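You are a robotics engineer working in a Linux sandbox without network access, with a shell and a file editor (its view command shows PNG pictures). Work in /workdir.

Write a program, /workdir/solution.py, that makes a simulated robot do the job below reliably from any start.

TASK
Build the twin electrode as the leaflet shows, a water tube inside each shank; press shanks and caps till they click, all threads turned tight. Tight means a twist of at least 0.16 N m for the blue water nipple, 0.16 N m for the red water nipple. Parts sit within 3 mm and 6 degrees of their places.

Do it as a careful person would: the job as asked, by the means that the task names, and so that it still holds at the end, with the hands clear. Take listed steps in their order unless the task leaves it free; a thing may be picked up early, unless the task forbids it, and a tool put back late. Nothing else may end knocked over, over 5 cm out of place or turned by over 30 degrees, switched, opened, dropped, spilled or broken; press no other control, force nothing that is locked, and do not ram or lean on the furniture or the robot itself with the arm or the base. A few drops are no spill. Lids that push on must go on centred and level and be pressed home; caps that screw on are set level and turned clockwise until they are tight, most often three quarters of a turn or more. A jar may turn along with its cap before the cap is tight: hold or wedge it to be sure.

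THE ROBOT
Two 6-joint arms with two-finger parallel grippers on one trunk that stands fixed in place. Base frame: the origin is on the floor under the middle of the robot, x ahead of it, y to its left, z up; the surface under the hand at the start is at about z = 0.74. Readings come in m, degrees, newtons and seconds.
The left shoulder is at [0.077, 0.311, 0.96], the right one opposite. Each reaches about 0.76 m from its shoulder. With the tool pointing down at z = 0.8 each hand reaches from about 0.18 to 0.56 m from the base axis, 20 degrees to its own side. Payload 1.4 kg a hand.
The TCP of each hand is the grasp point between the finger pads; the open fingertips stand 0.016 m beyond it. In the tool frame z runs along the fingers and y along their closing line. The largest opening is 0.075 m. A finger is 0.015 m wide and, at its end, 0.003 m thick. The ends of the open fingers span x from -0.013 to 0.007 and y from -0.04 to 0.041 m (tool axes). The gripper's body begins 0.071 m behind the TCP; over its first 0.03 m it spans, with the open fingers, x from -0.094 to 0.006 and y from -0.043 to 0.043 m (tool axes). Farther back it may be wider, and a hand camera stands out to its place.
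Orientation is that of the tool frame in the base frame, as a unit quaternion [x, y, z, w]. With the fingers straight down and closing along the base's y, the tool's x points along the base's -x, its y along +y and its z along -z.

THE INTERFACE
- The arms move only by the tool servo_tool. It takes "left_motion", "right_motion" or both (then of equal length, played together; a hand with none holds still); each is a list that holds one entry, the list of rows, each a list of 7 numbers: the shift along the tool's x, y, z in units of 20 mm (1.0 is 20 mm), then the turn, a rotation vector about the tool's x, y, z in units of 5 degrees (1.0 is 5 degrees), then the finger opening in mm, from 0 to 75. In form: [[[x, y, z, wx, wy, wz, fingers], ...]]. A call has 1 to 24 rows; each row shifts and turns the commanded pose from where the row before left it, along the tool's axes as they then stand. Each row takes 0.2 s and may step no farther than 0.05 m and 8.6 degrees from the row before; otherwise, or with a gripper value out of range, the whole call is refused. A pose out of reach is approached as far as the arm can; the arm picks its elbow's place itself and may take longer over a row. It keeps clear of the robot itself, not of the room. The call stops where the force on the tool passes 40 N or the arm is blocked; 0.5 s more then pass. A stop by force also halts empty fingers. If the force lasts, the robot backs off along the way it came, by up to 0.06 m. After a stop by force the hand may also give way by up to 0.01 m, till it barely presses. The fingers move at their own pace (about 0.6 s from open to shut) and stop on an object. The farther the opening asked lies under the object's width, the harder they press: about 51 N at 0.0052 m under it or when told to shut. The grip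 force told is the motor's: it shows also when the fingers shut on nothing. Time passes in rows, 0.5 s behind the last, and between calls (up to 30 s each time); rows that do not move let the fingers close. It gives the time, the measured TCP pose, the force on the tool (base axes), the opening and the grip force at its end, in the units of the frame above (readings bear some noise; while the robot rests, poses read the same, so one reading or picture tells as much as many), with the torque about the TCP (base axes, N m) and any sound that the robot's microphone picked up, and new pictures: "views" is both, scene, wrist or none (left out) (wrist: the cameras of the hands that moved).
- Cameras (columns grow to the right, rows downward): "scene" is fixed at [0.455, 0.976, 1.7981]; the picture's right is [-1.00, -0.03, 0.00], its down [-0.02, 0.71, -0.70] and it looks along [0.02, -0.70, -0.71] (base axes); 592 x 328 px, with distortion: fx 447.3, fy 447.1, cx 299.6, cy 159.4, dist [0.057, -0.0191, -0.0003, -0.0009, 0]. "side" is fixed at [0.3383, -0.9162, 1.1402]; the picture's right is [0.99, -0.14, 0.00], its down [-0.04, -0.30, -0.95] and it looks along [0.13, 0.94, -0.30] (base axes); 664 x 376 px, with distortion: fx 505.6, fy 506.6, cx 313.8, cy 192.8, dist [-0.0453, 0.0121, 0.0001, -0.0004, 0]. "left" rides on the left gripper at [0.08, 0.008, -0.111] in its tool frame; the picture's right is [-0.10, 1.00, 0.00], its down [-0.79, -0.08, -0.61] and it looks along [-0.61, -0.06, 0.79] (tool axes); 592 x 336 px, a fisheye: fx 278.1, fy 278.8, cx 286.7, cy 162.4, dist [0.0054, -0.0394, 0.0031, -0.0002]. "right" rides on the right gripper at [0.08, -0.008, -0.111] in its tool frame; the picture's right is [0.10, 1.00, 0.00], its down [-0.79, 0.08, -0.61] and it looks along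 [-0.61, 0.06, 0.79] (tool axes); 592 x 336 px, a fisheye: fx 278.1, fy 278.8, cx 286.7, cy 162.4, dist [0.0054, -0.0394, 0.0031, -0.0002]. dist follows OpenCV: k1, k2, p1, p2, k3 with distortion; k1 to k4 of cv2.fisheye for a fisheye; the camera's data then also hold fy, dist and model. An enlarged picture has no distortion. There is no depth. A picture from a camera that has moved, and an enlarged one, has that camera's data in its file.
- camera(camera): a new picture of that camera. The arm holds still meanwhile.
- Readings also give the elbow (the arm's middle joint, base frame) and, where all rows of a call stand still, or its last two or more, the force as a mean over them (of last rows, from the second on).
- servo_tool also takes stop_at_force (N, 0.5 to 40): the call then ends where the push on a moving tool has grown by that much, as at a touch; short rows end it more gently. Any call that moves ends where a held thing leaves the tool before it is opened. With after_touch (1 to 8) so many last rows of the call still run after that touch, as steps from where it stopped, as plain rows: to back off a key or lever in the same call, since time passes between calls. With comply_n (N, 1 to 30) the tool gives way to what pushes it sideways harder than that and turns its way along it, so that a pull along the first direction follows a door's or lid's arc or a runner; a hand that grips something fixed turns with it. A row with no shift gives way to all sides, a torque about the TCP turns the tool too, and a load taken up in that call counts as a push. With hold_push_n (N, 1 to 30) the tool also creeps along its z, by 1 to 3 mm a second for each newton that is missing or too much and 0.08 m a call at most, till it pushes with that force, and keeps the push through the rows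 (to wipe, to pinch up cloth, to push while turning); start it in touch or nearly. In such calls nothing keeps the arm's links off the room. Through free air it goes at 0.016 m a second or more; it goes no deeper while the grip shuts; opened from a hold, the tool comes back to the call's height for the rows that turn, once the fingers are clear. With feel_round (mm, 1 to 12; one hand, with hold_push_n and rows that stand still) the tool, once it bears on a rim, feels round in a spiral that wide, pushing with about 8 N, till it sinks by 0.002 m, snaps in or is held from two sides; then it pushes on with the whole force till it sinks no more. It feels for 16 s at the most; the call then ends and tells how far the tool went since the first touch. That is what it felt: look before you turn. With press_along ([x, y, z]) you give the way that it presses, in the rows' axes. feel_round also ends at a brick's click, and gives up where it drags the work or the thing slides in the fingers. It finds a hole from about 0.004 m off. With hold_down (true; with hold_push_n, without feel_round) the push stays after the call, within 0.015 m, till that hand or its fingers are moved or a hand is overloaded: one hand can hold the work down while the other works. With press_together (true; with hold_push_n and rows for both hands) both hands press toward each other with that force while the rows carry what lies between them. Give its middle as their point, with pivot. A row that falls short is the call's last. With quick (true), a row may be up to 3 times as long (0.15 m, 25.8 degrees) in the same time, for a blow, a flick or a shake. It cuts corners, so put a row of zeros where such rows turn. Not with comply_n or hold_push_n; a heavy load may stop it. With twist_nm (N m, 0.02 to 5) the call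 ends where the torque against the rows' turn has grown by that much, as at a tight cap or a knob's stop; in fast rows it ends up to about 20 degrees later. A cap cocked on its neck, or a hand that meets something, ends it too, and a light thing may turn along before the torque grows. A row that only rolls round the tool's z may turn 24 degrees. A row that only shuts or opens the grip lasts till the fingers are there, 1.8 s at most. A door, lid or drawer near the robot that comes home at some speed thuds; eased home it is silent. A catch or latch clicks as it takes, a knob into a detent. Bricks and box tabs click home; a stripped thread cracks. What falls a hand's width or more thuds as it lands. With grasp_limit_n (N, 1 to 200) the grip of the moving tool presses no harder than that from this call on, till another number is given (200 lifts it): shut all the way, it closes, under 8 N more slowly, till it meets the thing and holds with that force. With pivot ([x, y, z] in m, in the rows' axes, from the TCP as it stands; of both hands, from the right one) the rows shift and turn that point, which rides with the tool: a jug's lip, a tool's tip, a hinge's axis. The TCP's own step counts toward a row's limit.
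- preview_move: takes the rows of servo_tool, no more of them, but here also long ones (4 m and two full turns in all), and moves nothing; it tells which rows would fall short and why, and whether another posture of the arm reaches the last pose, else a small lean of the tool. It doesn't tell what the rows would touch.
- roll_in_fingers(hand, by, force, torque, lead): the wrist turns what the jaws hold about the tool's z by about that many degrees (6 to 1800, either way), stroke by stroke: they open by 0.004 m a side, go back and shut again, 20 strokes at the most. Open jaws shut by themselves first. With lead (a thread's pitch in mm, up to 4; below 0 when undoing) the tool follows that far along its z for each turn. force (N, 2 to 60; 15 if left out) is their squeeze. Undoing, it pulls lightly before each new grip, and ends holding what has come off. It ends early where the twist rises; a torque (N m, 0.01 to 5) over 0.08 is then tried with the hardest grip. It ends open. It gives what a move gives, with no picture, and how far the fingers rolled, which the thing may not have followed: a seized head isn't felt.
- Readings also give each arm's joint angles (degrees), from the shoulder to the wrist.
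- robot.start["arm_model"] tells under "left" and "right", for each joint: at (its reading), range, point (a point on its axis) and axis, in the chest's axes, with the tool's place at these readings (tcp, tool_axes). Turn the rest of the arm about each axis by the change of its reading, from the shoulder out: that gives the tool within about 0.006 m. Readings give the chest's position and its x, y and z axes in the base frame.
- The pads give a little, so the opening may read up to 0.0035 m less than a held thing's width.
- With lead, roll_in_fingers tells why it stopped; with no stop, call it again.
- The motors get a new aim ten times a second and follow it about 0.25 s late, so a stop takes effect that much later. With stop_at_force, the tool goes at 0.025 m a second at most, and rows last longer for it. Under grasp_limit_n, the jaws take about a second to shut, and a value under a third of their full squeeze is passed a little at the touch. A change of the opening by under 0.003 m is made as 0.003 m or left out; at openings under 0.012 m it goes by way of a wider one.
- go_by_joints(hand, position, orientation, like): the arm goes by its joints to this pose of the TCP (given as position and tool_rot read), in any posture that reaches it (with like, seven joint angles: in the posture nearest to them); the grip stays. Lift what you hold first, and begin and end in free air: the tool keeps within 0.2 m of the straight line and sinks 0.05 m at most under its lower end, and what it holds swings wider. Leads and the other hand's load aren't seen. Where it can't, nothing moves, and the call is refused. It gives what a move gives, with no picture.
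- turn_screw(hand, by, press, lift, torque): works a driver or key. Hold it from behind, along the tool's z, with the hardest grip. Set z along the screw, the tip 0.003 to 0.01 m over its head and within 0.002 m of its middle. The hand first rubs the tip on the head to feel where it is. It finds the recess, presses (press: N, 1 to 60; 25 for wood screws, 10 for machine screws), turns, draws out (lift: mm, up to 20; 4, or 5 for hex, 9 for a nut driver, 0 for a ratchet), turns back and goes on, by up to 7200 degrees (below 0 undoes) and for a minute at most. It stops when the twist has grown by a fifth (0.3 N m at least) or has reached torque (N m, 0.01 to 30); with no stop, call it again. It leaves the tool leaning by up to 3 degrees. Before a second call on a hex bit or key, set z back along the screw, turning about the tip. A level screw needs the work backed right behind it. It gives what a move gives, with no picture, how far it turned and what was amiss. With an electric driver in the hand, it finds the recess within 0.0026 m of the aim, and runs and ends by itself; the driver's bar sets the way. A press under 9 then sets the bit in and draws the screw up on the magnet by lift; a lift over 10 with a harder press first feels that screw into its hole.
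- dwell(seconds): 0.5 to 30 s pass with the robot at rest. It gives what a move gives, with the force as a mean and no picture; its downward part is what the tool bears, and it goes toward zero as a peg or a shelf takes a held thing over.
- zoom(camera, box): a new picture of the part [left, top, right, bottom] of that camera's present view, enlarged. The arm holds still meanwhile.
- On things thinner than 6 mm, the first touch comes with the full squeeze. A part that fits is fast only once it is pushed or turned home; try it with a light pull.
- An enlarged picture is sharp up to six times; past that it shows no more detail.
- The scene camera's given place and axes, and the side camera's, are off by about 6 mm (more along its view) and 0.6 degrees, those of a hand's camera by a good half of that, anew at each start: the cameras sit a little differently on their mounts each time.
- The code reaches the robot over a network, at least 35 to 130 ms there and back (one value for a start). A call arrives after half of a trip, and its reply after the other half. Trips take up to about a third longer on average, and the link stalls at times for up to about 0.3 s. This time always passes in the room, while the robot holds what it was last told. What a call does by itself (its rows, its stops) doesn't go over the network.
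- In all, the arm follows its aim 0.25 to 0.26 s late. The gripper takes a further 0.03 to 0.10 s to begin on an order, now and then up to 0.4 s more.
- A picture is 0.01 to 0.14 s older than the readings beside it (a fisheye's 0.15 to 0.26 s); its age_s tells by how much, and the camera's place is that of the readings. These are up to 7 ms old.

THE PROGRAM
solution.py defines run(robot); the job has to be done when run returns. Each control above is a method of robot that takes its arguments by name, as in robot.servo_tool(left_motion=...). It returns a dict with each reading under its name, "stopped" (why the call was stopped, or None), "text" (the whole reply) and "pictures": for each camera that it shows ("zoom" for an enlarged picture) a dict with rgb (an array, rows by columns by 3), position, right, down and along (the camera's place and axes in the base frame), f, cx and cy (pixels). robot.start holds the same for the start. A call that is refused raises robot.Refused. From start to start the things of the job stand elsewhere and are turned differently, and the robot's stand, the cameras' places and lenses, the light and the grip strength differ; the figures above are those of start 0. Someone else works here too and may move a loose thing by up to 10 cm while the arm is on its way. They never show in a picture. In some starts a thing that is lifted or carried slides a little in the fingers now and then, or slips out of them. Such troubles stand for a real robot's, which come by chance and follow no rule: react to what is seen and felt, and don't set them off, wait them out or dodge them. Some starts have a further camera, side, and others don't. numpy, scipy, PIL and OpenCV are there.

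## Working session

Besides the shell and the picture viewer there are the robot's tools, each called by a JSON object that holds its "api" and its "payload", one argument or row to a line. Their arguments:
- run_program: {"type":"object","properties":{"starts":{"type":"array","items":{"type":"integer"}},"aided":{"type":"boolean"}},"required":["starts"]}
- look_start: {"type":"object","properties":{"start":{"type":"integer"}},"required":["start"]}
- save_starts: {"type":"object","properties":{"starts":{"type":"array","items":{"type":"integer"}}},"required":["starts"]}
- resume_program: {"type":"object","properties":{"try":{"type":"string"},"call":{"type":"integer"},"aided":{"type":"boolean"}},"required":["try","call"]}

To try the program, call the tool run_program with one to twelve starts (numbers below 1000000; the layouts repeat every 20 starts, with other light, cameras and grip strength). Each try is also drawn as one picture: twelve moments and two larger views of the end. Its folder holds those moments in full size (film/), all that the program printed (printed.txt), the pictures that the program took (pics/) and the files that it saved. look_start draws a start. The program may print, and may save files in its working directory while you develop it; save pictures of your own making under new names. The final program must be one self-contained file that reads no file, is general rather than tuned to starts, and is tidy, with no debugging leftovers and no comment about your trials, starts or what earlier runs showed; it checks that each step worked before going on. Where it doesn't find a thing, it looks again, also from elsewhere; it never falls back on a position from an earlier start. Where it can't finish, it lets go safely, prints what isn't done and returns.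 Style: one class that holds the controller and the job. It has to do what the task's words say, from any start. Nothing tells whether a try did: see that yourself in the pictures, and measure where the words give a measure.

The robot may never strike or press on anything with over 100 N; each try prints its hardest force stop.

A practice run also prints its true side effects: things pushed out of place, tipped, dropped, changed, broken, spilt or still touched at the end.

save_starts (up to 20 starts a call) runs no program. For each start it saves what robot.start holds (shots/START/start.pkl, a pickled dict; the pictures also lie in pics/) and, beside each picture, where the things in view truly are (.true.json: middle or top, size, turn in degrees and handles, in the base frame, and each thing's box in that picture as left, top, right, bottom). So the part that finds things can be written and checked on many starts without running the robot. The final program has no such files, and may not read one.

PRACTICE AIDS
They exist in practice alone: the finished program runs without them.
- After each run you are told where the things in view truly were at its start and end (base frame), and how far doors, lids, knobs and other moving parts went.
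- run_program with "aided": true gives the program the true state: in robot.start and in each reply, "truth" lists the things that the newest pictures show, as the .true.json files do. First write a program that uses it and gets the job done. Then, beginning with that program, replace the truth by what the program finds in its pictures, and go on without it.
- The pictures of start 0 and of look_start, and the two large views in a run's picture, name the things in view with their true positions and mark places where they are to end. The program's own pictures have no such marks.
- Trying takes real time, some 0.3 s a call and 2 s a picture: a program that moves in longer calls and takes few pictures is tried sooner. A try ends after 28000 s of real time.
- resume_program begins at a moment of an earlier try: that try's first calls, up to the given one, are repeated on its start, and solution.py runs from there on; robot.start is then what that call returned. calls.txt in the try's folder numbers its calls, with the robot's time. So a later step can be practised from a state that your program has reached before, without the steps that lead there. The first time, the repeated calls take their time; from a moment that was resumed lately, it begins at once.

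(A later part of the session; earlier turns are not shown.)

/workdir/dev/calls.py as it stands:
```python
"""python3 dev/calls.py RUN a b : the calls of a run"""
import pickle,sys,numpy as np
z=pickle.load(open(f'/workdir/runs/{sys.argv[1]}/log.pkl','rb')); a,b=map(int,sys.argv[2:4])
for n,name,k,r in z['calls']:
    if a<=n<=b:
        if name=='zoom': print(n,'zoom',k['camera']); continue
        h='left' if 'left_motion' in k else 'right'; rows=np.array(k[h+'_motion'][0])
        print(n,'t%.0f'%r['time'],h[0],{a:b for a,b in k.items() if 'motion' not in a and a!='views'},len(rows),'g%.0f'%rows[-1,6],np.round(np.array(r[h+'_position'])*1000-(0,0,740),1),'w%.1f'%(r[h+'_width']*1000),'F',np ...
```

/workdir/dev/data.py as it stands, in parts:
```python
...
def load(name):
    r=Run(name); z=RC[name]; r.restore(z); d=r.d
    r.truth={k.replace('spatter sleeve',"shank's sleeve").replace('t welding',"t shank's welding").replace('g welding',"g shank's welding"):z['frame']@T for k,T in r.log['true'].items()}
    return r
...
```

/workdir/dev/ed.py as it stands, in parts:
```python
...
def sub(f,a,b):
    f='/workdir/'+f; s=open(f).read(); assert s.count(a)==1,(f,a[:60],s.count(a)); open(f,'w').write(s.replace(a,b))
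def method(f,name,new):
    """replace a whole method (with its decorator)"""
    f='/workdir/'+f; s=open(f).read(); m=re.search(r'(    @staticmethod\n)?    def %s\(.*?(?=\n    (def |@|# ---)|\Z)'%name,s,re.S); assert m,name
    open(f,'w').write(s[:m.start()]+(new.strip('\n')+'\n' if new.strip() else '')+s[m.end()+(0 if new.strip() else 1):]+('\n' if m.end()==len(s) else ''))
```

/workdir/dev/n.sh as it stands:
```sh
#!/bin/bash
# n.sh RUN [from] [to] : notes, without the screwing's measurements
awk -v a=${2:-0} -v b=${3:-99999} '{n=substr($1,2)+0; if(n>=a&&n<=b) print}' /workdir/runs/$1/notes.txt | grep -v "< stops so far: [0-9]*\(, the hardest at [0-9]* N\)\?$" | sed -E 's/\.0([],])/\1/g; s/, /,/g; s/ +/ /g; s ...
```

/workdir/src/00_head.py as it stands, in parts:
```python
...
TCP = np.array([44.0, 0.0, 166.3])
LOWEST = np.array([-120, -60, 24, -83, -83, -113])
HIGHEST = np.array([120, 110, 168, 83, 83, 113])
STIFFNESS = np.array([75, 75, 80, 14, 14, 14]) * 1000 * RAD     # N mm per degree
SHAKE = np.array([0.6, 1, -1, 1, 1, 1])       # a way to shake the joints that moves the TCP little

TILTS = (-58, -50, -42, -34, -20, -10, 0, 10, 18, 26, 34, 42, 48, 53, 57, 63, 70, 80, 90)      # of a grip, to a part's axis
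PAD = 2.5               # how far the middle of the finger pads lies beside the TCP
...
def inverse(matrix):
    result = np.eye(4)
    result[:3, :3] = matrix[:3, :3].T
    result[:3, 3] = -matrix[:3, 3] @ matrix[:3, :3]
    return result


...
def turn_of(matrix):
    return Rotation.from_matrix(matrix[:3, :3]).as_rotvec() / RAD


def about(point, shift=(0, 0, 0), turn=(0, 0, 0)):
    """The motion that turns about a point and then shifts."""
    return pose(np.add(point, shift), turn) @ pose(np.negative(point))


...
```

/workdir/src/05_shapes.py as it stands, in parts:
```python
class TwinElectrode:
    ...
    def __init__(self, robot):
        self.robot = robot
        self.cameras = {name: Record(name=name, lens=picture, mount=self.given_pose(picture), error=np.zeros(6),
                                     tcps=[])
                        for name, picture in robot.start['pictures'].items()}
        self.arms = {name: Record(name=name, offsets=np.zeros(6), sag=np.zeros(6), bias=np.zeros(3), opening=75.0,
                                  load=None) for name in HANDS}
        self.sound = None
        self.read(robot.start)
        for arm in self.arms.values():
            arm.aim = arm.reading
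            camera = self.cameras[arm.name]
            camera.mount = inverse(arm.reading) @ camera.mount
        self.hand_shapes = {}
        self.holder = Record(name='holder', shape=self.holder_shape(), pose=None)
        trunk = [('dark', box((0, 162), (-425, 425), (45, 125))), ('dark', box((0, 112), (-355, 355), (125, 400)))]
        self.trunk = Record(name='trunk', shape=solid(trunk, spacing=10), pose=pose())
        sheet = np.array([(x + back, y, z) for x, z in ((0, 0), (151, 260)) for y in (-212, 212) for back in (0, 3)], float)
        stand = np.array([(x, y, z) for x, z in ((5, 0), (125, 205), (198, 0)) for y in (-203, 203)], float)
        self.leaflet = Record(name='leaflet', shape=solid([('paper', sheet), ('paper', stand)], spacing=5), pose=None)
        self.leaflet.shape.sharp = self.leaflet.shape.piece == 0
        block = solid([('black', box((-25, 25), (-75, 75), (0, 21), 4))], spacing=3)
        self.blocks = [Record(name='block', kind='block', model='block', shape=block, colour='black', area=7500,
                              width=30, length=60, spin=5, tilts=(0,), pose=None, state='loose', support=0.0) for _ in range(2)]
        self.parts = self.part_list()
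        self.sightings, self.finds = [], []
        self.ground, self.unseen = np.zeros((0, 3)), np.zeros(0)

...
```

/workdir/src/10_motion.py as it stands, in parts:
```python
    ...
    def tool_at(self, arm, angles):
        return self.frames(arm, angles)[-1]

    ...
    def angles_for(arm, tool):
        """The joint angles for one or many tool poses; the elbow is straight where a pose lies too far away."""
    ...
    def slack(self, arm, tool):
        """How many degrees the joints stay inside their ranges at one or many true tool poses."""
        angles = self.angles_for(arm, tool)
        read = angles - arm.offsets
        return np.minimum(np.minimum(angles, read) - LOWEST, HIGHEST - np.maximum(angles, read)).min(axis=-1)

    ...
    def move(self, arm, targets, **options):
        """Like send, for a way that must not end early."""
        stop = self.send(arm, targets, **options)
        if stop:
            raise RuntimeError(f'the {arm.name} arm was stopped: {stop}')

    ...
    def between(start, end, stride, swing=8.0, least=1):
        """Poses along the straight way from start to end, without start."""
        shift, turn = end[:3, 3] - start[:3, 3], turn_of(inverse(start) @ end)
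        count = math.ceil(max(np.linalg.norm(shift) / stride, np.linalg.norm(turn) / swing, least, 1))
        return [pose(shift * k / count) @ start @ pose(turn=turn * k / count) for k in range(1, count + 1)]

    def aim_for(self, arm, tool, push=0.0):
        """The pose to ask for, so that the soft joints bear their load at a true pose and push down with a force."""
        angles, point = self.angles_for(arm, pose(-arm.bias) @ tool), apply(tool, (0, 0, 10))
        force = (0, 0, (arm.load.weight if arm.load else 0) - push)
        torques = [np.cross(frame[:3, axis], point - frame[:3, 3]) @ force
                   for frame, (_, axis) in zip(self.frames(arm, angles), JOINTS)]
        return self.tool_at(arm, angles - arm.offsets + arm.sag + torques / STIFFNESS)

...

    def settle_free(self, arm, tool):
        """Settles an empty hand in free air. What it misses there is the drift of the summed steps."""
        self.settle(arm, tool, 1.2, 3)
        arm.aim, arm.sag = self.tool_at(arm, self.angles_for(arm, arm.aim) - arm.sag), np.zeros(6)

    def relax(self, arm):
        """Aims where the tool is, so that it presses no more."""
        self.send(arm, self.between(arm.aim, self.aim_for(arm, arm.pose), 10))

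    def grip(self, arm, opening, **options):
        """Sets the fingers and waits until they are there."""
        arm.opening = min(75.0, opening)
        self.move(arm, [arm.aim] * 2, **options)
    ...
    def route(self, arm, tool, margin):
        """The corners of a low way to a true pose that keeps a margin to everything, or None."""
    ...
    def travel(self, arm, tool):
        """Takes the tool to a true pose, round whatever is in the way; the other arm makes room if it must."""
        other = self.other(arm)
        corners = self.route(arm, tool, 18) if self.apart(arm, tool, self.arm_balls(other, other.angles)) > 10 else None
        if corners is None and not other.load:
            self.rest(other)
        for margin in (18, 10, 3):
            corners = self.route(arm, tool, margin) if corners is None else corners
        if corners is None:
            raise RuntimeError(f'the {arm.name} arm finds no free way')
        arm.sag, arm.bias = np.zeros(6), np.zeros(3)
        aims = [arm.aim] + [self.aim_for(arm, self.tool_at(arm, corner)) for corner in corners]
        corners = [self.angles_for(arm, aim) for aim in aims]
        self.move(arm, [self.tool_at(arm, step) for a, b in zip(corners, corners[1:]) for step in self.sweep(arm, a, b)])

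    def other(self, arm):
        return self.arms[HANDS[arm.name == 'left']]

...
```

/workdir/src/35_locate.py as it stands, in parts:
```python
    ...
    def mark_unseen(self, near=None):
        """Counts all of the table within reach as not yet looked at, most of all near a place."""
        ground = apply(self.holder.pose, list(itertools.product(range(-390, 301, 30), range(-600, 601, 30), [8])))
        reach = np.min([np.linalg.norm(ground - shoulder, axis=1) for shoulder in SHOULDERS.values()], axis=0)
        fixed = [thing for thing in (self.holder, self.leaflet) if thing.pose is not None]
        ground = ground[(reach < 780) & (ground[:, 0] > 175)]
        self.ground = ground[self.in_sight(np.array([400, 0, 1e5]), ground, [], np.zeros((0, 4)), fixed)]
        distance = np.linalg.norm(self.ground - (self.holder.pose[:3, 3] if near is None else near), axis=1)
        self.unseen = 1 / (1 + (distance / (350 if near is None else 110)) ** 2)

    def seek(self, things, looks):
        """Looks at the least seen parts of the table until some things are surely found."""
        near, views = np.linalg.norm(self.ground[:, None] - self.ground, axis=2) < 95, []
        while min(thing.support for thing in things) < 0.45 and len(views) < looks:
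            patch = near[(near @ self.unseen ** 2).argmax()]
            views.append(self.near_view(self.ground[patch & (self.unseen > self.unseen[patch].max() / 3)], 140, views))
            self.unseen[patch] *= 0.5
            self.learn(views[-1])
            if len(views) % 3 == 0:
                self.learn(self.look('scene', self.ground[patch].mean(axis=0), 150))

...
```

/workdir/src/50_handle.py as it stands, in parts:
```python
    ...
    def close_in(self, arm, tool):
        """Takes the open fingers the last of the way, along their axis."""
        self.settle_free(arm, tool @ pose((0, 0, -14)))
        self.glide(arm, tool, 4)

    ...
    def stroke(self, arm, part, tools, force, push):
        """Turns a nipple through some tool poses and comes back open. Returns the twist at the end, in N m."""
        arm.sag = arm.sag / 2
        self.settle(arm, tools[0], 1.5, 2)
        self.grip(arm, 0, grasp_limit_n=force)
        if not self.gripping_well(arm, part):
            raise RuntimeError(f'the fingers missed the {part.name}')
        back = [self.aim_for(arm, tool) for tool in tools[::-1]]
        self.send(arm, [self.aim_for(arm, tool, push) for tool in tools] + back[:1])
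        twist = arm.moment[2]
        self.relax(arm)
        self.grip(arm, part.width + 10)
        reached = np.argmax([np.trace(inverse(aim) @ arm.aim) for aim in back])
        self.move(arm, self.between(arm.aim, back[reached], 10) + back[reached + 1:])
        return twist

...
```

```bash
cd /workdir; W=170 dev/n.sh 024_start40 | grep -n "heard\|STEP long shank\|STEP short shank\|press" | head -60; ls runs/024_start40 | grep -v mark; cat runs/024_start40/printed.txt | tail -30; python3 - <<'E'
import pickle,numpy as np
np.set_printoptions(precision=1,suppress=True)
for r in (40,67,49,52):
    z=pickle.load(open(f'runs/024_start{r}/log.pkl','rb'))
    print(r,{k:round(v[2,3],1) for k,v in z['true'].items() if 'shank' in k})
E
```

```text
88:[428 t858] < heard: snap
89:[429 t865] press 21 snap tilt 27.0
103:[469 t930] < heard: snap
104:[470 t936] press 21 snap tilt 19.0
133:[557 t1085] STEP long shank loose
138:[569 t1107] STEP long shank held
148:[609 t1176] STEP long shank set
151:[625 t1206] < heard: snap
152:[626 t1213] press 21 snap tilt 17.0
155:[632 t1217] STEP short shank loose
160:[643 t1237] STEP short shank held
170:[699 t1320] STEP short shank set
173:[716 t1352] < heard: snap
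174:[717 t1359] press 21 snap tilt 18.0
177:[723 t1363] STEP long shank's sleeve loose
182:[733 t1380] STEP long shank's sleeve held
189:[758 t1423] STEP short shank's sleeve loose
194:[769 t1444] STEP short shank's sleeve held
200:[790 t1487] STEP long shank's welding cap loose
205:[801 t1513] STEP long shank's welding cap held
212:[824 t1557] STEP long shank's welding cap set
215:[843 t1590] < heard: snap
216:[844 t1597] press 21 snap tilt 28.0
218:[851 t1613] press 26 None tilt 29.0
221:[858 t1625] press 30 None tilt 28.0
228:[869 t1639] STEP long shank's welding cap set
231:[890 t1676] press 21 None tilt 26.0
233:[897 t1690] press 26 None tilt 26.0
236:[905 t1704] press 30 None tilt 26.0
243:[916 t1714] STEP long shank's welding cap set
246:[937 t1751] press 21 None tilt 26.0
248:[944 t1763] press 26 None tilt 29.0
251:[954 t1768] STEP short shank's welding cap loose
256:[964 t1788] STEP short shank's welding cap held
262:[982 t1815] STEP short shank's welding cap set
265:[1002 t1855] < heard: snap | stops so far: 2
266:[1003 t1862] press 21 snap tilt 17.0
calls.txt
film
film.png
log.pkl
notes.txt
pics
printed.txt
solution.py
[862] Trying again: the long shank's welding cap does not go home
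[909] Trying again: the long shank's welding cap does not go home
[1011] The twin electrode is built.
real 2422 s, cpu 270 s, sim 1875 s, calls 1011, pics 315
40 {"long shank's sleeve": np.float64(64.0), "short shank's sleeve": np.float64(64.0), 'long shank': np.float64(37.0), "long shank's welding cap": np.float64(127.0), 'short shank': np.float64(37.0), "short shank's welding cap": np.float64(102.0), 'long shank block': np.float64(0.5), 'short shank block': np.float64(-0.5)}
67 {"long shank's sleeve": np.float64(64.0), "short shank's sleeve": np.float64(64.0), 'long shank': np.float64(37.0), "long shank's welding cap": np.float64(126.0), 'short shank': np.float64(37.0), "short shank's welding cap": np.float64(102.0), 'long shank block': np.float64(-0.5), 'short shank block': np.float64(-0.5)}
49 {"long shank's sleeve": np.float64(64.0), "short shank's sleeve": np.float64(64.0), 'long shank': np.float64(37.0), "long shank's welding cap": np.float64(126.0), 'short shank': np.float64(37.0), "short shank's welding cap": np.float64(102.0), 'short shank block': np.float64(0.5), 'long shank block': np.float64(-0.5)}
52 {"long shank's sleeve": np.float64(64.0), "short shank's sleeve": np.float64(64.0), 'long shank': np.float64(37.0), "long shank's welding cap": np.float64(126.0), 'short shank': np.float64(37.0), "short shank's welding cap": np.float64(102.0), 'long shank block': np.float64(-0.5), 'short shank block': np.float64(-0.5)}
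```

```bash
cd /workdir; W=170 dev/n.sh 024_start40 800 838; W=170 dev/n.sh 024_start40 934 960; python3 dev/calls.py 024_start40 838 862 j
```

```text
[800 t1512] closed left width 15.4 in hand [8.3,0,20.7] [-0.88,-0,-0.48]
[801 t1513] STEP long shank's welding cap held
[801 t1513] setting 5.3 watcher 6.2
[808 t1533] m [-0.5,0.9,155.4] -> [-3.2,-1.1,153.4] lean [0.4,2.9] [90,84] true [-3,-1,153] tilt 3 b [-4,-1,-0]
[812 t1540] m [-0.5,0,138.6] -> [0.8,1.9,138.3] lean [1,-0.2] [98,87] true [1,2,138] tilt 1 b [-3,0,-1]
[815 t1544] m [-0.3,-0.1,138.3] -> [-0.6,-0.1,138] lean [0.6,-0.5] [100,84] true [-0,-0,138] tilt 0 b [-3,0,-1]
[818 t1548] m [0.4,-0.5,134.4] -> [0.4,-0.7,134.8] lean [-0.2,0.1] [100,89] true [-0,-1,135] tilt 1 b [-3,-0,-1]
[824 t1557] m [-0,-0,134] -> [0.2,0,134.3] lean [1,-1.4] [98,99] true [-0,-0,135] tilt 2 b [-2,0,-1]
[824 t1557] STEP long shank's welding cap set
[836 t1581] regrip left width 15.6 watcher 10.4 ['left','right','scene','side']
[934 t1739] m [0,0.1,127.5] -> [0.4,0.4,127.5] lean [-0.7,-0.3] [98,93,67,89] true [-0,-0,128] tilt 1 b [-1,-1,-1]
[937 t1751] press 21 None tilt 26.0
[941 t1751] m [0.4,0.6,126.2] -> [0.2,0.4,126.3] lean [2.1,-1.7] [95,93,92,90] true [-0,-0,127] tilt 1 b [-1,-1,-0]
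[944 t1763] press 26 None tilt 29.0
[948 t1763] m [-0.2,-0.1,125.8] -> [0.1,0.1,126.2] lean [1.5,0.2] [100,94,83,77] true [-0,-0,127] tilt 4 b [-1,-1,-0]
[954 t1768] m [0,-0,126] -> [0.2,0.5,126.8] lean [-2.4,0.5] [99,90,94,92] true [-0,-0,127] tilt 4 b [-1,-1,-1]
[954 t1768] STEP short shank's welding cap loose
[957 t1775] identify right [0.88,0.2] [548,-360,8] [-0.85,-0.52,-0]
[957 t1775] plan right tilt -50.0 open 34 total 7.8 direct
[960 t1780] last look [0.79] [0.5,-1.8,-2.5,0.6,-0.2,0]
838 zoom left
839 zoom right
840 zoom scene
841 zoom side
842 t1590 l {} 8 g0 [518.9  33.4 152.1] w15.4 F [-2.  1.  0.] M [0.0, -0.04, 0.02] [30 44  0 66 41 92  7]  []
843 t1594 l {} 16 g0 [515.5  34.9 139.8] w15.4 F [-0. -0. 20.] M [-0.03, -0.05, 0.0] [30 45  0 67 41 93  7]  ['heard']
844 t1597 l {} 11 g0 [518.7  33.3 144.9] w15.4 F [-5.  3.  0.] M [0.01, -0.03, -0.03] [30 44  0 67 40 92  7]  []
845 zoom left
846 zoom right
847 zoom scene
848 zoom side
849 t1606 l {} 9 g0 [518.6  33.3 145.4] w15.4 F [-1.  0.  0.] M [0.03, -0.01, -0.02] [30 43  0 69 39 92  7]  []
850 t1610 l {} 16 g0 [513.5  36.4 133.8] w15.4 F [-0. -1. 27.] M [0.03, -0.06, 0.05] [30 44  0 70 39 92  7]  []
851 t1613 l {} 14 g0 [518.   32.9 144.7] w15.4 F [-3.  2.  1.] M [-0.03, 0.0, 0.02] [30 43  0 70 38 92  7]  []
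852 zoom left
853 zoom right
854 zoom scene
855 zoom side
856 t1620 l {} 10 g0 [518.4  33.1 145.4] w15.4 F [-1.  0. -0.] M [0.05, 0.02, -0.04] [30 43  0 68 39 92  7]  []
857 t1624 l {} 16 g0 [518.5  33.4 144.5] w15.4 F [ 1. -1.  4.] M [0.08, 0.07, 0.02] [30 44  0 68 39 92  7] stopped in row 16 (left hand): the arm was blocked; the comm []
858 t1625 l {} 1 g0 [518.5  33.7 144.5] w15.4 F [ 1. -1.  4.] M [0.1, 0.1, 0.02] [30 43  0 69 39 92  7]  []
859 zoom left
860 zoom right
861 zoom scene
862 zoom side
```

```bash
cd /workdir; export OMP_NUM_THREADS=1; for r in 40 43 48 52 54 67 49; do echo $r $(grep -h "stroke\|STEP.*nipple set" runs/024_start$r/notes.txt | sed -E 's/.*STEP (.*) water.*/| \1/; s/.*stroke ([0-9]+) ([0-9]+) (.*)/\2:\3/' | tr '\n' ' '); done; cat dev/lay.py dev/plot.py dev/off.py
```

```text
40 | blue 20:0.1 20:-0.01 20:0.03 20:0.03 20:0.08 20:0.02 20:0.01 20:0.07 20:0.06 20:0.26 30:0.21 34:0.26 38:0.25 42:0.28 46:0.33 | red 20:0.0 20:0.1 20:0.08 20:0.06 20:0.11 20:0.04 20:-0.02 20:-0.04 20:0.02 20:0.13 30:0.3 34:0.34
43 | blue 20:0.05 20:0.03 20:0.04 20:0.02 20:0.09 20:0.06 20:0.04 20:0.05 20:0.03 20:0.2 30:0.15 34:0.13 38:0.2 42:0.16 46:0.12 50:0.2 54:0.18 58:0.3 62:0.18 66:0.2 70:0.15 74:0.2 78:0.24 82:0.21 86:0.24 | blue 20:0.2 30:0.17 34:0.19 38:0.12 42:0.11 46:0.15 50:0.15 54:0.22 58:0.16 62:0.16 66:0.15 70:0.17 74:0.24 78:0.19 82:0.11 86:0.11 | blue 20:-0.07 30:0.11 34:0.12 38:0.15 42:0.17 46:0.12 50:0.15 54:0.11 58:0.16 62:0.12 66:0.15 70:0.15 74:0.14 78:0.26 82:0.15 86:0.19 | blue 20:0.16 30:0.15 34:0.17 38:0.23 42:0.2 46:0.11 50:0.18 54:0.21 58:0.13 62:0.19 66:0.18 70:0.17 74:0.24 78:0.19 82:0.11 86:0.21 | blue 20:0.12 30:0.13 34:0.14 38:0.15 42:0.1 46:0.13 50:0.21 54:0.21 58:0.16 62:0.16 66:0.13 70:0.15 74:0.23 78:0.14 82:0.19 86:0.14 | blue 20:0.06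 30:0.13 34:0.13 38:0.17 42:0.13 46:0.11 50:0.13 54:0.14 58:0.21 62:0.19 66:0.17 70:0.14 74:0.25 78:0.18 82:0.15 86:0.16 | blue 20:-0.08 30:0.1 34:0.17 38:0.11 42:0.2 46:0.15 50:0.23 54:0.13 58:0.21 62:0.17 66:0.25 70:0.18 74:0.16 78:0.13 82:0.25 86:0.2 | blue 20:0.05 30:0.1 34:0.24 38:0.16 42:0.13 46:0.11 50:0.14 54:0.16 58:0.16 62:0.15 66:0.18 70:0.12 74:0.19 78:0.2 82:0.17 86:0.15
48 | blue 20:0.01 20:0.07 20:0.02 20:0.06 20:0.08 20:0.04 20:0.08 20:0.07 20:0.1 20:0.17 30:0.39 34:0.32 | red | red 20:0.06 20:0.06 20:0.0 20:0.09 20:0.01 20:0.04 20:-0.01 20:0.08 20:0.0 30:0.31 34:0.12 38:0.14 42:0.13 46:0.16 50:0.1 54:0.15 58:0.2 62:0.17 66:0.18 70:0.18 74:0.21 78:0.15 82:0.24 86:0.21 | red | red 20:0.16 30:0.12 34:0.18 38:0.15 42:0.14 46:0.16 50:0.17 54:0.17 58:0.18 62:0.16 66:0.24 70:0.2 74:0.17 78:0.16 82:0.25 86:0.2 | red | red 20:0.24 30:0.12 34:0.09 38:0.13 42:0.1 46:0.13 50:0.14 54:0.16 58:0.13 62:0.22 66:0.15 70:0.15 74:0.23 78:0.13 82:0.25 86:0.14 | red | red 20:0.27 30:0.15 34:0.09 38:0.13 42:0.15 46:0.2 50:0.14 54:0.05 58:0.11 62:0.2 66:0.2 70:0.23 74:0.2 78:0.19 82:0.14 86:0.23
52 | blue 20:0.03 20:0.09 20:-0.01 20:0.01 20:0.03 20:0.01 20:0.05 20:0.05 20:0.1 20:-0.05 30:0.23 34:0.32 38:0.36 | red | red | red 20:0.07 20:0.07 20:0.06 20:0.09 20:0.01 20:0.0 20:-0.02 20:-0.04 20:0.05 | red 20:0.06 20:-0.03 | red 20:0.32 | red 20:0.18 30:0.13 34:0.13 38:0.18 42:0.19 46:0.22 50:0.24 54:0.23 58:0.16 62:0.18 66:0.26 70:0.2 74:0.26 78:0.24 82:0.22 86:0.2 | red 20:-0.02 30:0.11 34:0.17 38:0.18 42:0.13 46:0.19 50:0.2 54:0.17 58:0.2 62:0.25 66:0.2 70:0.17 74:0.21 78:0.3 82:0.29
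54 | blue 20:0.1 20:0.04 20:0.08 20:0.02 20:0.05 20:0.05 20:0.03 20:-0.05 20:-0.02 20:0.02 30:0.23 34:0.22 38:0.21 42:0.16 46:0.25 50:0.23 54:0.2 58:0.37 62:0.22 66:0.32 | red | red 20:0.03 20:0.05 20:0.04 20:0.11 20:0.0 20:0.05 20:0.07 | red | red 20:0.08 20:0.01 20:0.04 20:0.15 30:0.25 34:0.05 38:0.41 42:0.37
67 | blue 20:0.03 20:-0.02 20:0.08 20:0.12 20:0.03 20:0.08 20:0.04 20:0.06 20:0.1 20:0.29 30:0.26 34:0.25 38:0.3 42:0.33 | red 20:0.03 20:0.01 20:-0.05 20:0.07 20:0.04 20:0.04 20:0.01 20:0.02 20:0.0 20:-0.01 20:0.1 20:0.15 30:0.26 34:0.29 38:0.35
49 | blue 20:0.08 20:-0.03 20:0.04 20:0.08 20:0.0 20:0.02 20:-0.01 20:-0.1 20:0.01 20:0.29 30:0.27 34:0.31 38:0.37 | red 20:-0.04 20:0.08 20:0.08 20:0.01 20:0.05 20:0.06 20:0.02 20:0.1 20:0.08 20:0.08 30:0.3 34:0.31
from off import *
import json
HP=pickle.load(open('/workdir/dev/holders.pkl','rb'))
LEAF=pickle.load(open('/workdir/dev/leaflets.pkl','rb')) if os.path.exists('/workdir/dev/leaflets.pkl') else {}
def layout(st):
    d=fake(st)
    for f in glob.glob(f'/workdir/shots/{st}/pics/*.true.json'):
        j=json.load(open(f)); d.take_truth(j if isinstance(j,list) else j.get('things'))
    d.use_truth(); c=HP[st][0]*1000
    d.holder.pose=pose((370,443,0),(0,0,45)) if st==2 else pose((525,round(c[1]/50)*50,0))
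    pic=d.robot.start['pictures']['scene']; lens=d.cameras['scene'].lens
    K=np.array([[lens['f'],0,lens['cx']],[0,lens['fy'],lens['cy']],[0,0,1.]])
    rgb=cv2.undistort(pic['rgb'],K,np.array(lens['dist'],float))
    v=d.view_of('scene',{**pic,'rgb':rgb}); d.find_leaflet(v)
    for a in d.arms.values(): a.angles=d.angles_for(a,d.rest_pose(a)); a.pose=d.rest_pose(a)
    return d
def reach(p): return min(np.linalg.norm((apply(p.pose,p.shape.centre)-s)[:2]) for s in SHOULDERS.values())
def chain(d,p):
    out=''
    if p.pose is None: return '?'
    for _ in range(5):
        h=d.plan(p)
        if h.total==math.inf: return out+'NONE(r%.0f)'%reach(p)
        if h.direct:
            st=d.setting(h.arm,p,inverse(h.tool)@p.pose,True)
            return out+'%s%d:%.0f/%s'%(h.arm.name[0],h.tilt,h.total,'w%.0f'%st.watcher.cost if st.cost<math.inf else 'X')
        out+='S%s%.0f:%.0f>'%(h.arm.name[0],h.tilt,h.total)
        ih=d.squared(h.tool,p); p.tilts,p.fallen=p.tilts+p.fallen,()
        t=d.better_place(h.arm,p,ih,{})
        if t is None: return out+'NOPLACE'
        T=t@ih; tilt=min((0,90,93),key=lambda a:abs(a-math.degrees(math.acos(T[2,2])))+100*(a not in p.tilts))
        p.pose=d.resting_pose(p,apply(T,p.shape.centre),bearing(T[:3,2]),tilt); p.moves+=1
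    return out+'LOOP'
def plan(st):
    d=layout(st); out=[]; t0=time.time()
    for p in d.parts:
        txt=chain(d,p)
        if p.kind=='nipple':
            p.pose=d.upright(p,p.rest); a,t=d.stroke_for(p); txt+='(%s%d@%.0f)'%(a.name[0],len(t),math.degrees(math.acos(-t[0][2,2])))
        out.append(txt); p.pose=d.upright(p,p.seat); p.state='home'
    return '%2d %s  %s %.0fs'%(st,' '.join(out),'' if d.leaflet.pose is not None else 'NOLEAF',time.time()-t0)
if __name__=='__main__':
    import multiprocessing as mp
    for l in mp.Pool(2).imap(plan,[int(a) for a in sys.argv[1:]] or range(20)): print(l,flush=True)
from lay import *
def draw(d,centre,half=130,size=420,extra=()):
    im=np.full((size,size,3),(90,140,90),np.uint8); k=size/2/half
    px=lambda P:np.int32((np.c_[-(P[:,1]-centre[1]),-(P[:,0]-centre[0])]*k+size/2))
    items=[(apply(t.pose,c),n) for t in d.things() for n,c in t.shape.pieces]
    col=dict(orange=(60,120,220),steel=(170,160,160),black=(30,30,30),paper=(230,230,230),dark=(60,60,60),red=(30,30,200),blue=(200,80,20),brass=(40,170,190),copper=(110,140,210),bronze=(40,100,180),white=(255,255,255))
    for P,n in sorted(items,key=lambda i:i[0][:,2].max()): cv2.fillConvexPoly(im,cv2.convexHull(px(P)),col[n]); cv2.polylines(im,[cv2.convexHull(px(P))],True,(0,0,0))
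    for s in SHOULDERS.values():
        for r in (650,700): cv2.polylines(im,[px(ring(r,0,sides=200)+s)],True,(0,255,255))
    for P in extra: cv2.polylines(im,[cv2.convexHull(px(P))],True,(255,0,255))
    return im
if __name__=='__main__':
    ims=[];L=[]
    for st,i in ((1,6),(11,0),(13,10),(14,7),(10,6),(2,2)):
        d=layout(st); p=d.parts[i]; c=apply(p.pose,p.shape.centre); ims.append(draw(d,c)); L.append('%d %s r%.0f'%(st,p.name,reach(p))); print(L[-1],r1(c),r1(p.pose[:3,2],2))
    sheet(ims,3,labels=L)
"""offline access to a run: rebuilds the controller and its views"""
import sys,pickle,glob,types,time,numpy as np,cv2,os
sys.path.insert(0,'/workdir/dev'); import build
S=types.ModuleType('S'); exec(compile(build.text()+'\n'+open('/workdir/dev/debug.py').read(),'S','exec'),S.__dict__)
globals().update({k:v for k,v in S.__dict__.items() if not k.startswith('__')})
def fake(st):
    r=types.SimpleNamespace(start=pickle.load(open(f'/workdir/shots/{st%20}/start.pkl','rb')),Refused=Exception); return S.Debug(r)
class Run:
    def __init__(s,name):
        s.dir=f'/workdir/runs/{name}/'; s.log=pickle.load(open(s.dir+'log.pkl','rb')); s.metas=s.log['metas']; s.st=int(name.split('start')[1]); s.d=fake(s.st); s.restore(s.log['state'])
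        s.files=sorted(glob.glob(s.dir+'pics/*_zoom.png'),key=lambda f:int(os.path.basename(f).split('_')[0]))[-len(s.metas):]
    def restore(s,z):
        d=s.d; d.holder.pose=z['holder']
        for h,a in d.arms.items(): a.offsets=z['offsets'][h]
        for n,c in d.cameras.items():
            if n in z['errors']: c.error=z['errors'][n]; c.mount=z['mounts'][n]
    def view(s,i,recal=False):
        m=s.metas[i]; d=s.d; rgb=cv2.imread(s.files[i])[:,:,::-1].copy()
        lab=cv2.cvtColor(rgb.astype(np.float32)/255,cv2.COLOR_RGB2Lab)*np.float32([.8,1,1])
        v=Record(camera=m['camera'],rgb=rgb,lab=cv2.GaussianBlur(lab,(0,0),.8),f=m['f'],centre=m['centre'],angles=m['angles'],pose=m['pose'],balls=m['balls'],hands=[Record(shape=d.hand_shape(w),pose=p) for w,p in m['hands']],n=m['n'],meta=m)
        if recal:
            a=d.arms.get(v.camera); tool=d.tool_at(a,v.angles+a.offsets) if a else None; v.pose=d.camera_pose(v.camera,tool)
            if a: v.hands[HANDS.index(v.camera)].pose=tool
        return v
def dots(im,px,col,r=.8):
    for u in px:
        if np.abs(u).max()<1e4: cv2.circle(im,(int(u[0]*16),int(u[1]*16)),int(r*16),col,-1,cv2.LINE_AA,4)
def overlay(d,v,things,cols=((0,255,255),(255,0,255),(255,255,0)),im=None):
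    im=v.rgb[:,:,::-1].copy() if im is None else im
    for k,t in enumerate(things): dots(im,d.edges(v,t)[1],cols[min(k,len(cols)-1)])
    return im
def sheet(ims,cols,out='/workdir/dev/t.png',sc=1,labels=None):
    ims=[cv2.resize(i,None,fx=sc,fy=sc,interpolation=cv2.INTER_AREA) if sc!=1 else i for i in ims]
    H=max(i.shape[0] for i in ims); W=max(i.shape[1] for i in ims); o=np.zeros((H*((len(ims)+cols-1)//cols),W*cols,3),np.uint8)
    for k,i in enumerate(ims):
        i=np.ascontiguousarray(i)
        if labels: cv2.putText(i,str(labels[k]),(3,14),0,.45,(0,255,255),1)
        o[k//cols*H:k//cols*H+i.shape[0],k%cols*W:k%cols*W+i.shape[1]]=i
    cv2.imwrite(out,o)
```

```bash
cd /workdir; cat dev/tw.py
```

```text
from off import *
run=sys.argv[1]; a,b=int(sys.argv[2]),int(sys.argv[3]); h=sys.argv[4]
L=pickle.load(open(f'/workdir/runs/{run}/log.pkl','rb'))
for n,name,k,r in L['calls']:
    if a<=n<=b and name=='servo_tool' and h+'_motion' in k:
        rows=np.array(k[h+'_motion'][0]); T=np.eye(4); T[:3,:3]=Rotation.from_quat(r[h+'_tool_rot']).as_matrix()
        print(n,len(rows),'open',rows[-1,6],k.get('grasp_limit_n',''),'pos',r1(np.array(r[h+'_position'])*1000-TABLE),'head %.1f tilt %.1f'%(bearing(T[:3,1]),math.degrees(math.acos(-T[2,2]))),'w',r1(r[h+'_width']*1000),'g',r[h+'_grasp_force'],'F',r[h+'_ft_force'],'M',r[h+'_moment'],'J',r1(r[h+'_joint angles'],0))
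```

```bash
cd /workdir; export OMP_NUM_THREADS=1; cat > dev/yaw2.py <<'E'
import pickle,sys,numpy as np,math
for run,name in (('024_start43','blue'),('024_start48','red'),('024_start52','red'),('024_start40','blue'),('024_start40','red'),('024_start67','blue'),('024_start54','blue')):
    z=pickle.load(open(f'/workdir/runs/{run}/log.pkl','rb')); out=[]; last=None
    for m in z['metas']:
        t=m['true'].get(name+' water nipple')
        if t and t[0][2,3]<50 and t[0][2,3]>40:
            y=round(math.degrees(math.atan2(t[0][1,0],t[0][0,0])))
            if y!=last: out.append('%d:%d/%.0f'%(m['n'],y,t[0][2,3]))
            last=y
    print(run,name,' '.join(out))
E
python3 dev/yaw2.py; grep -n "stroke" runs/024_start43/notes.txt | sed -n 9,14p; cd dev; python3 tw.py 024_start43 175 215 left | cut -c1-200
```

```text
024_start43 blue 118:-173/48 138:31/48 145:-127/47 152:76/46 159:-79/46 166:124/45 174:-33/44 182:169/44 190:13/43 198:-136/42 206:-172/42 315:-173/42
024_start48 red 263:-157/48 293:45/48 301:-113/47 308:91/46 315:-65/46 323:138/45 331:-20/44 338:-176/44 346:33/43 353:-123/42 459:-157/42
024_start52 red 258:160/48 306:11/48 314:-116/47 322:109/46 329:-19/46 338:-142/45 347:80/45 354:-64/44 364:154/44 374:10/43 398:-138/42 406:167/42 431:160/42
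024_start40 blue 122:152/49 144:-7/48 152:-161/47 160:45/46 168:-111/46 175:91/45 182:-66/44 190:139/44 198:-16/43 205:-173/42 213:158/42 250:152/42
024_start40 red 283:-70/48 304:135/48 311:-20/47 319:-177/46 327:25/46 335:-132/45 342:76/44 350:-79/44 358:124/43 366:-34/42 374:-71/42
024_start67 blue 115:169/48 136:12/48 143:-142/47 151:62/46 158:-94/46 166:109/45 174:-48/44 182:157/44 190:1/43 198:-155/42 206:174/42 237:168/42
024_start54 blue 132:-166/48 154:37/48 161:-121/47 169:87/46 177:-70/46 185:135/45 193:-23/44 201:179/44 209:23/43 217:-134/42 225:-166/42
30:[197 t366]   stroke 22 20 0.03
32:[205 t384]   stroke 22 20 0.2
34:[212 t396]   stroke 7 30 0.15
35:[219 t408]   stroke 7 34 0.13
36:[226 t420]   stroke 7 38 0.2
37:[233 t432]   stroke 7 42 0.16
175 8 open 36.0  pos [527.5, 236.7, 70.1] head -171.8 tilt 11.3 w 35.7 g 0.1 F [2.1, 0.3, 0.9] M [0.01, 0.0, 0.0] J [7.0, 50.0, 0.0, 71.0, 60.0, 101.0, 105.0]
176 8 open 36.0  pos [526.7, 235.7, 70.2] head -171.9 tilt 11.1 w 36.0 g 0.0 F [-1.1, 1.0, 0.2] M [-0.01, 0.03, 0.01] J [7.0, 50.0, 0.0, 72.0, 59.0, 101.0, 105.0]
177 2 open 0.0 20 pos [526.3, 236.0, 70.3] head -171.7 tilt 10.9 w 24.5 g 16.0 F [0.8, 0.6, 1.1] M [0.0, -0.05, -0.01] J [7.0, 50.0, 0.0, 71.0, 60.0, 101.0, 105.0]
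178 23 open 0.0  pos [524.0, 240.5, 70.4] head 31.4 tilt 11.1 w 24.5 g 16.1 F [-3.1, 0.7, -0.7] M [-0.03, 0.0, 0.04] J [9.0, 49.0, 0.0, 72.0, 50.0, 83.0, -49.0]
179 1 open 0.0  pos [524.2, 240.8, 70.3] head 31.7 tilt 11.1 w 24.5 g 16.6 F [-0.3, 0.6, -0.1] M [-0.03, -0.02, 0.0] J [9.0, 49.0, 0.0, 72.0, 50.0, 83.0, -49.0]
180 2 open 36.0  pos [526.8, 242.2, 70.9] head 31.8 tilt 11.5 w 35.7 g 0.1 F [0.1, 0.4, -0.2] M [0.06, -0.04, 0.02] J [9.0, 49.0, 0.0, 72.0, 49.0, 83.0, -49.0]
181 22 open 36.0  pos [527.5, 234.8, 71.8] head -171.9 tilt 11.2 w 35.7 g 0.1 F [-5.3, 0.6, 1.0] M [0.03, -0.05, -0.07] J [7.0, 50.0, 0.0, 71.0, 60.0, 101.0, 105.0]
183 8 open 36.0  pos [526.2, 237.5, 70.1] head -171.9 tilt 11.3 w 35.7 g 0.1 F [2.1, -0.4, 0.1] M [0.04, 0.04, -0.02] J [7.0, 49.0, 0.0, 72.0, 59.0, 101.0, 105.0]
184 8 open 36.0  pos [525.3, 235.9, 72.0] head -171.7 tilt 11.0 w 35.7 g 0.0 F [-2.6, -0.1, -0.1] M [-0.03, 0.02, 0.03] J [7.0, 49.0, 0.0, 72.0, 60.0, 101.0, 105.0]
185 2 open 0.0 20 pos [526.1, 236.0, 72.3] head -171.6 tilt 11.1 w 24.5 g 15.6 F [2.1, 0.3, 1.0] M [-0.05, 0.21, -0.02] J [7.0, 49.0, 0.0, 72.0, 59.0, 101.0, 105.0]
186 23 open 0.0  pos [524.1, 240.1, 71.9] head 31.4 tilt 11.5 w 24.5 g 16.3 F [1.4, -1.1, 0.3] M [0.02, 0.01, 0.05] J [9.0, 49.0, 0.0, 73.0, 49.0, 83.0, -50.0]
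187 1 open 0.0  pos [524.2, 240.3, 71.4] head 31.5 tilt 11.5 w 24.5 g 15.4 F [-4.1, 0.2, 0.6] M [-0.06, 0.04, 0.01] J [9.0, 49.0, 0.0, 73.0, 49.0, 83.0, -50.0]
188 2 open 36.0  pos [523.3, 239.8, 70.8] head 31.3 tilt 11.6 w 35.7 g 0.1 F [0.4, 0.4, 0.5] M [0.02, 0.0, 0.05] J [9.0, 49.0, 0.0, 73.0, 49.0, 83.0, -50.0]
189 22 open 36.0  pos [525.4, 234.6, 72.0] head -171.9 tilt 11.2 w 35.7 g 0.1 F [-5.7, 0.2, -0.2] M [-0.03, -0.03, -0.06] J [7.0, 49.0, 0.0, 72.0, 59.0, 101.0, 105.0]
191 8 open 36.0  pos [526.6, 236.0, 70.1] head -171.9 tilt 11.3 w 35.7 g 0.3 F [-0.6, -0.2, 0.9] M [-0.01, 0.0, 0.01] J [7.0, 50.0, 0.0, 72.0, 59.0, 101.0, 105.0]
192 8 open 36.0  pos [524.8, 235.1, 70.0] head -171.5 tilt 10.9 w 35.7 g 0.1 F [-1.2, 0.2, -1.2] M [-0.05, 0.01, 0.01] J [7.0, 50.0, 0.0, 72.0, 60.0, 101.0, 105.0]
193 2 open 0.0 20 pos [526.1, 235.0, 70.1] head -171.6 tilt 10.9 w 24.8 g 16.8 F [0.6, 0.0, -0.5] M [-0.01, 0.02, 0.0] J [7.0, 49.0, 0.0, 72.0, 59.0, 101.0, 105.0]
194 23 open 0.0  pos [522.6, 240.7, 70.6] head 31.6 tilt 10.9 w 24.5 g 17.1 F [2.3, 0.2, -1.0] M [-0.02, 0.0, 0.03] J [9.0, 49.0, 0.0, 73.0, 50.0, 83.0, -49.0]
195 1 open 0.0  pos [522.6, 240.9, 70.2] head 31.7 tilt 11.0 w 24.5 g 17.3 F [-0.3, 0.5, 0.0] M [-0.03, -0.01, 0.0] J [9.0, 49.0, 0.0, 73.0, 50.0, 83.0, -49.0]
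196 2 open 36.0  pos [522.7, 241.2, 70.3] head 31.7 tilt 11.0 w 35.7 g 0.1 F [0.0, -0.1, -0.2] M [0.0, 0.01, -0.01] J [9.0, 49.0, 0.0, 73.0, 50.0, 83.0, -49.0]
197 22 open 36.0  pos [527.6, 234.1, 72.2] head -172.1 tilt 11.3 w 35.7 g 0.0 F [-0.5, -0.3, 0.4] M [-0.02, -0.03, -0.06] J [7.0, 49.0, 0.0, 72.0, 59.0, 101.0, 105.0]
199 8 open 36.0  pos [528.0, 235.4, 70.0] head -171.9 tilt 11.0 w 35.7 g 0.0 F [1.7, 0.3, 0.4] M [0.01, 0.05, 0.04] J [7.0, 50.0, 0.0, 72.0, 59.0, 101.0, 105.0]
200 8 open 36.0  pos [525.6, 236.7, 69.8] head -171.7 tilt 11.5 w 35.7 g 0.1 F [-4.8, 0.6, 0.9] M [-0.02, -0.09, -0.01] J [7.0, 49.0, 0.0, 72.0, 59.0, 101.0, 105.0]
201 2 open 0.0 20 pos [526.4, 235.9, 71.4] head -171.7 tilt 11.4 w 24.8 g 16.4 F [2.8, -0.5, 0.3] M [-0.01, 0.16, -0.02] J [7.0, 49.0, 0.0, 72.0, 59.0, 101.0, 105.0]
202 23 open 0.0  pos [524.6, 239.5, 71.7] head 32.2 tilt 11.5 w 24.8 g 17.5 F [9.1, -0.9, -0.1] M [-0.07, 0.18, 0.2] J [9.0, 49.0, 0.0, 73.0, 49.0, 83.0, -48.0]
203 1 open 0.0  pos [524.0, 238.1, 70.5] head 32.1 tilt 11.3 w 24.8 g 18.0 F [-4.9, 1.5, -0.1] M [-0.08, -0.02, 0.01] J [9.0, 49.0, 0.0, 73.0, 49.0, 83.0, -48.0]
204 2 open 36.0  pos [524.0, 238.8, 71.0] head 32.2 tilt 11.4 w 35.7 g 0.1 F [2.0, -0.2, -0.5] M [-0.02, 0.01, -0.04] J [9.0, 49.0, 0.0, 73.0, 49.0, 83.0, -48.0]
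205 22 open 36.0  pos [526.8, 234.6, 72.7] head -172.0 tilt 11.1 w 35.7 g 0.0 F [-0.4, 0.4, 0.9] M [-0.02, 0.0, -0.06] J [7.0, 49.0, 0.0, 72.0, 59.0, 101.0, 105.0]
207 8 open 36.0  pos [527.5, 236.5, 71.5] head -171.9 tilt 11.0 w 35.7 g 0.1 F [0.4, -0.3, 0.2] M [0.01, 0.03, 0.0] J [6.0, 49.0, 0.0, 72.0, 59.0, 101.0, 105.0]
208 2 open 0.0 30 pos [526.1, 236.6, 71.5] head -172.1 tilt 11.0 w 24.8 g 28.0 F [-2.7, 0.1, 0.4] M [-0.07, -0.1, -0.02] J [6.0, 50.0, 0.0, 72.0, 60.0, 101.0, 105.0]
209 8 open 0.0  pos [526.6, 238.4, 71.4] head 144.7 tilt 12.6 w 24.1 g 27.9 F [2.8, -0.2, 0.7] M [0.01, 0.14, 0.15] J [6.0, 49.0, 0.0, 72.0, 51.0, 100.0, 61.0]
210 1 open 0.0  pos [527.2, 240.5, 71.1] head 145.1 tilt 12.7 w 24.1 g 28.3 F [-6.9, 0.8, 1.1] M [0.07, 0.13, 0.05] J [6.0, 49.0, 0.0, 72.0, 51.0, 100.0, 61.0]
211 2 open 36.0  pos [527.2, 239.8, 71.6] head 145.1 tilt 12.7 w 36.0 g 0.1 F [1.3, 0.0, -0.2] M [0.02, 0.02, 0.0] J [6.0, 49.0, 0.0, 72.0, 51.0, 100.0, 61.0]
212 7 open 36.0  pos [527.3, 237.0, 70.8] head -172.0 tilt 11.3 w 36.0 g 0.0 F [-5.9, 1.0, 0.4] M [-0.07, -0.04, -0.03] J [6.0, 50.0, 0.0, 72.0, 59.0, 101.0, 105.0]
213 8 open 36.0  pos [527.8, 236.9, 70.5] head -171.9 tilt 11.0 w 36.0 g 0.1 F [-2.1, -0.8, 0.4] M [-0.02, 0.01, 0.01] J [6.0, 50.0, 0.0, 72.0, 59.0, 101.0, 105.0]
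214 8 open 36.0  pos [527.6, 237.5, 70.1] head -171.7 tilt 11.3 w 36.0 g 0.1 F [0.0, -0.4, 0.6] M [0.02, -0.01, -0.01] J [6.0, 50.0, 0.0, 72.0, 59.0, 101.0, 105.0]
215 2 open 0.0 34 pos [525.9, 237.5, 69.8] head -171.7 tilt 11.4 w 24.8 g 30.8 F [-0.4, -0.4, -0.3] M [0.0, 0.09, -0.04] J [6.0, 50.0, 0.0, 72.0, 60.0, 101.0, 105.0]
```

```bash
cd /workdir/dev; cat > e.py <<'E'
from ed import *
# --- motion
sub('src/00_head.py','LOWEST = np.array([-120, -60, 24, -83, -83, -113])','LOWEST = np.array([-120, -60, 32, -83, -83, -113])')
sub('src/05_shapes.py','''offsets=np.zeros(6), sag=np.zeros(6), bias=np.zeros(3), opening=75.0,
                                  load=None)''','''offsets=np.zeros(6), trim=np.zeros(6), bias=np.zeros(3), opening=75.0,
                                  load=None, stopped=False)''')
sub('src/10_motion.py','''                arm.aim = arm.reading
                return stop''','''                arm.aim, arm.stopped = arm.reading, True
                return stop''')
sub('src/10_motion.py','''        return self.tool_at(arm, angles - arm.offsets + arm.sag + torques / STIFFNESS)''',
'''        aim = self.tool_at(arm, angles - arm.offsets + torques / STIFFNESS)
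        return about(aim[:3, 3], arm.trim[:3], arm.trim[3:]) @ aim''')
method('src/10_motion.py','settle','''
    def shake(self, arm, aim):
        """Goes to a pose as the robot reads it, with a fading shake that frees the joints from friction."""
        shakes = self.angles_for(arm, aim) + np.outer((0.5, -0.45, 0.4, -0.3, 0.2, -0.1, 0, 0), SHAKE)
        self.move(arm, self.between(arm.aim, aim, 6)[:-1] + [self.tool_at(arm, angles) for angles in shakes])

    def settle(self, arm, tool, tolerance=0.5, tries=5, blocked=False):
        """Moves to a true pose nearby; what the tool misses is added to its aim as a trim.

        With blocked, something may hold the tool up, and its height is left as it comes.
        """
        if self.slack(arm, tool) < -10:
            raise RuntimeError(f'the {arm.name} arm does not reach that far')
        for _ in range(tries):
            self.shake(arm, self.aim_for(arm, tool))
            miss = np.r_[(tool - arm.pose)[:3, 3] * (1, 1, not blocked), turn_of(tool @ inverse(arm.pose))]
            if np.linalg.norm(miss[:3] * (1, 1, 0.5)) < tolerance:
                break
            arm.trim = np.clip(arm.trim + 0.7 * miss, -MOST_TRIM, MOST_TRIM)
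''')
sub('src/00_head.py','''a way to shake the joints that moves the TCP little
''','''a way to shake the joints that moves the TCP little
MOST_TRIM = np.array([12, 12, 12, 3, 3, 3])
''')
method('src/10_motion.py','settle_free','''
    def settle_free(self, arm, tool):
        """Settles an empty hand in free air. What it misses there is the drift of the summed steps."""
        self.settle(arm, tool, 1.2, 3)
        arm.aim, arm.trim = about(arm.aim[:3, 3], -arm.trim[:3], -arm.trim[3:]) @ arm.aim, np.zeros(6)

    def take_stock(self, arm):
        """After a stop, or if the tool is far from its aim, learns in free air what the robot truly aims at."""
        if arm.stopped or np.linalg.norm((arm.aim - arm.reading)[:3, 3]) > 11:
            self.shake(arm, arm.aim)
            arm.aim, arm.stopped = arm.reading, False
''')
sub('src/10_motion.py','''        other = self.other(arm)
        corners = self.route(arm, tool, 18) if''','''        other = self.other(arm)
        self.take_stock(arm)
        corners = self.route(arm, tool, 18) if''')
sub('src/10_motion.py','arm.sag, arm.bias = np.zeros(6), np.zeros(3)','arm.trim, arm.bias = np.zeros(6), np.zeros(3)')
# --- finding
sub('src/35_locate.py','''        ground = ground[(reach < 780) & (ground[:, 0] > 175)]''','''        ground = ground[(reach < 790) & ((ground[:, 0] > 175) | (np.abs(ground[:, 1]) > 440))]''')
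sub('src/35_locate.py','''while min(thing.support for thing in things) < 0.45 and len(views) < looks:''','''while any(thing.pose is None or thing.support < 0.45 for thing in things) and len(views) < looks:''')
# --- handling
sub('src/50_handle.py','arm.sag = arm.sag / 2','arm.trim = arm.trim / 2')
E
python3 e.py; grep -n "sag" ../src/*.py debug.py; grep -n "fake\|def main\|^def \|^class " epi.py | head
```

```text
3:def episodes(r):
16:def setup(r,m):
20:def true_off(r,p,m):
```

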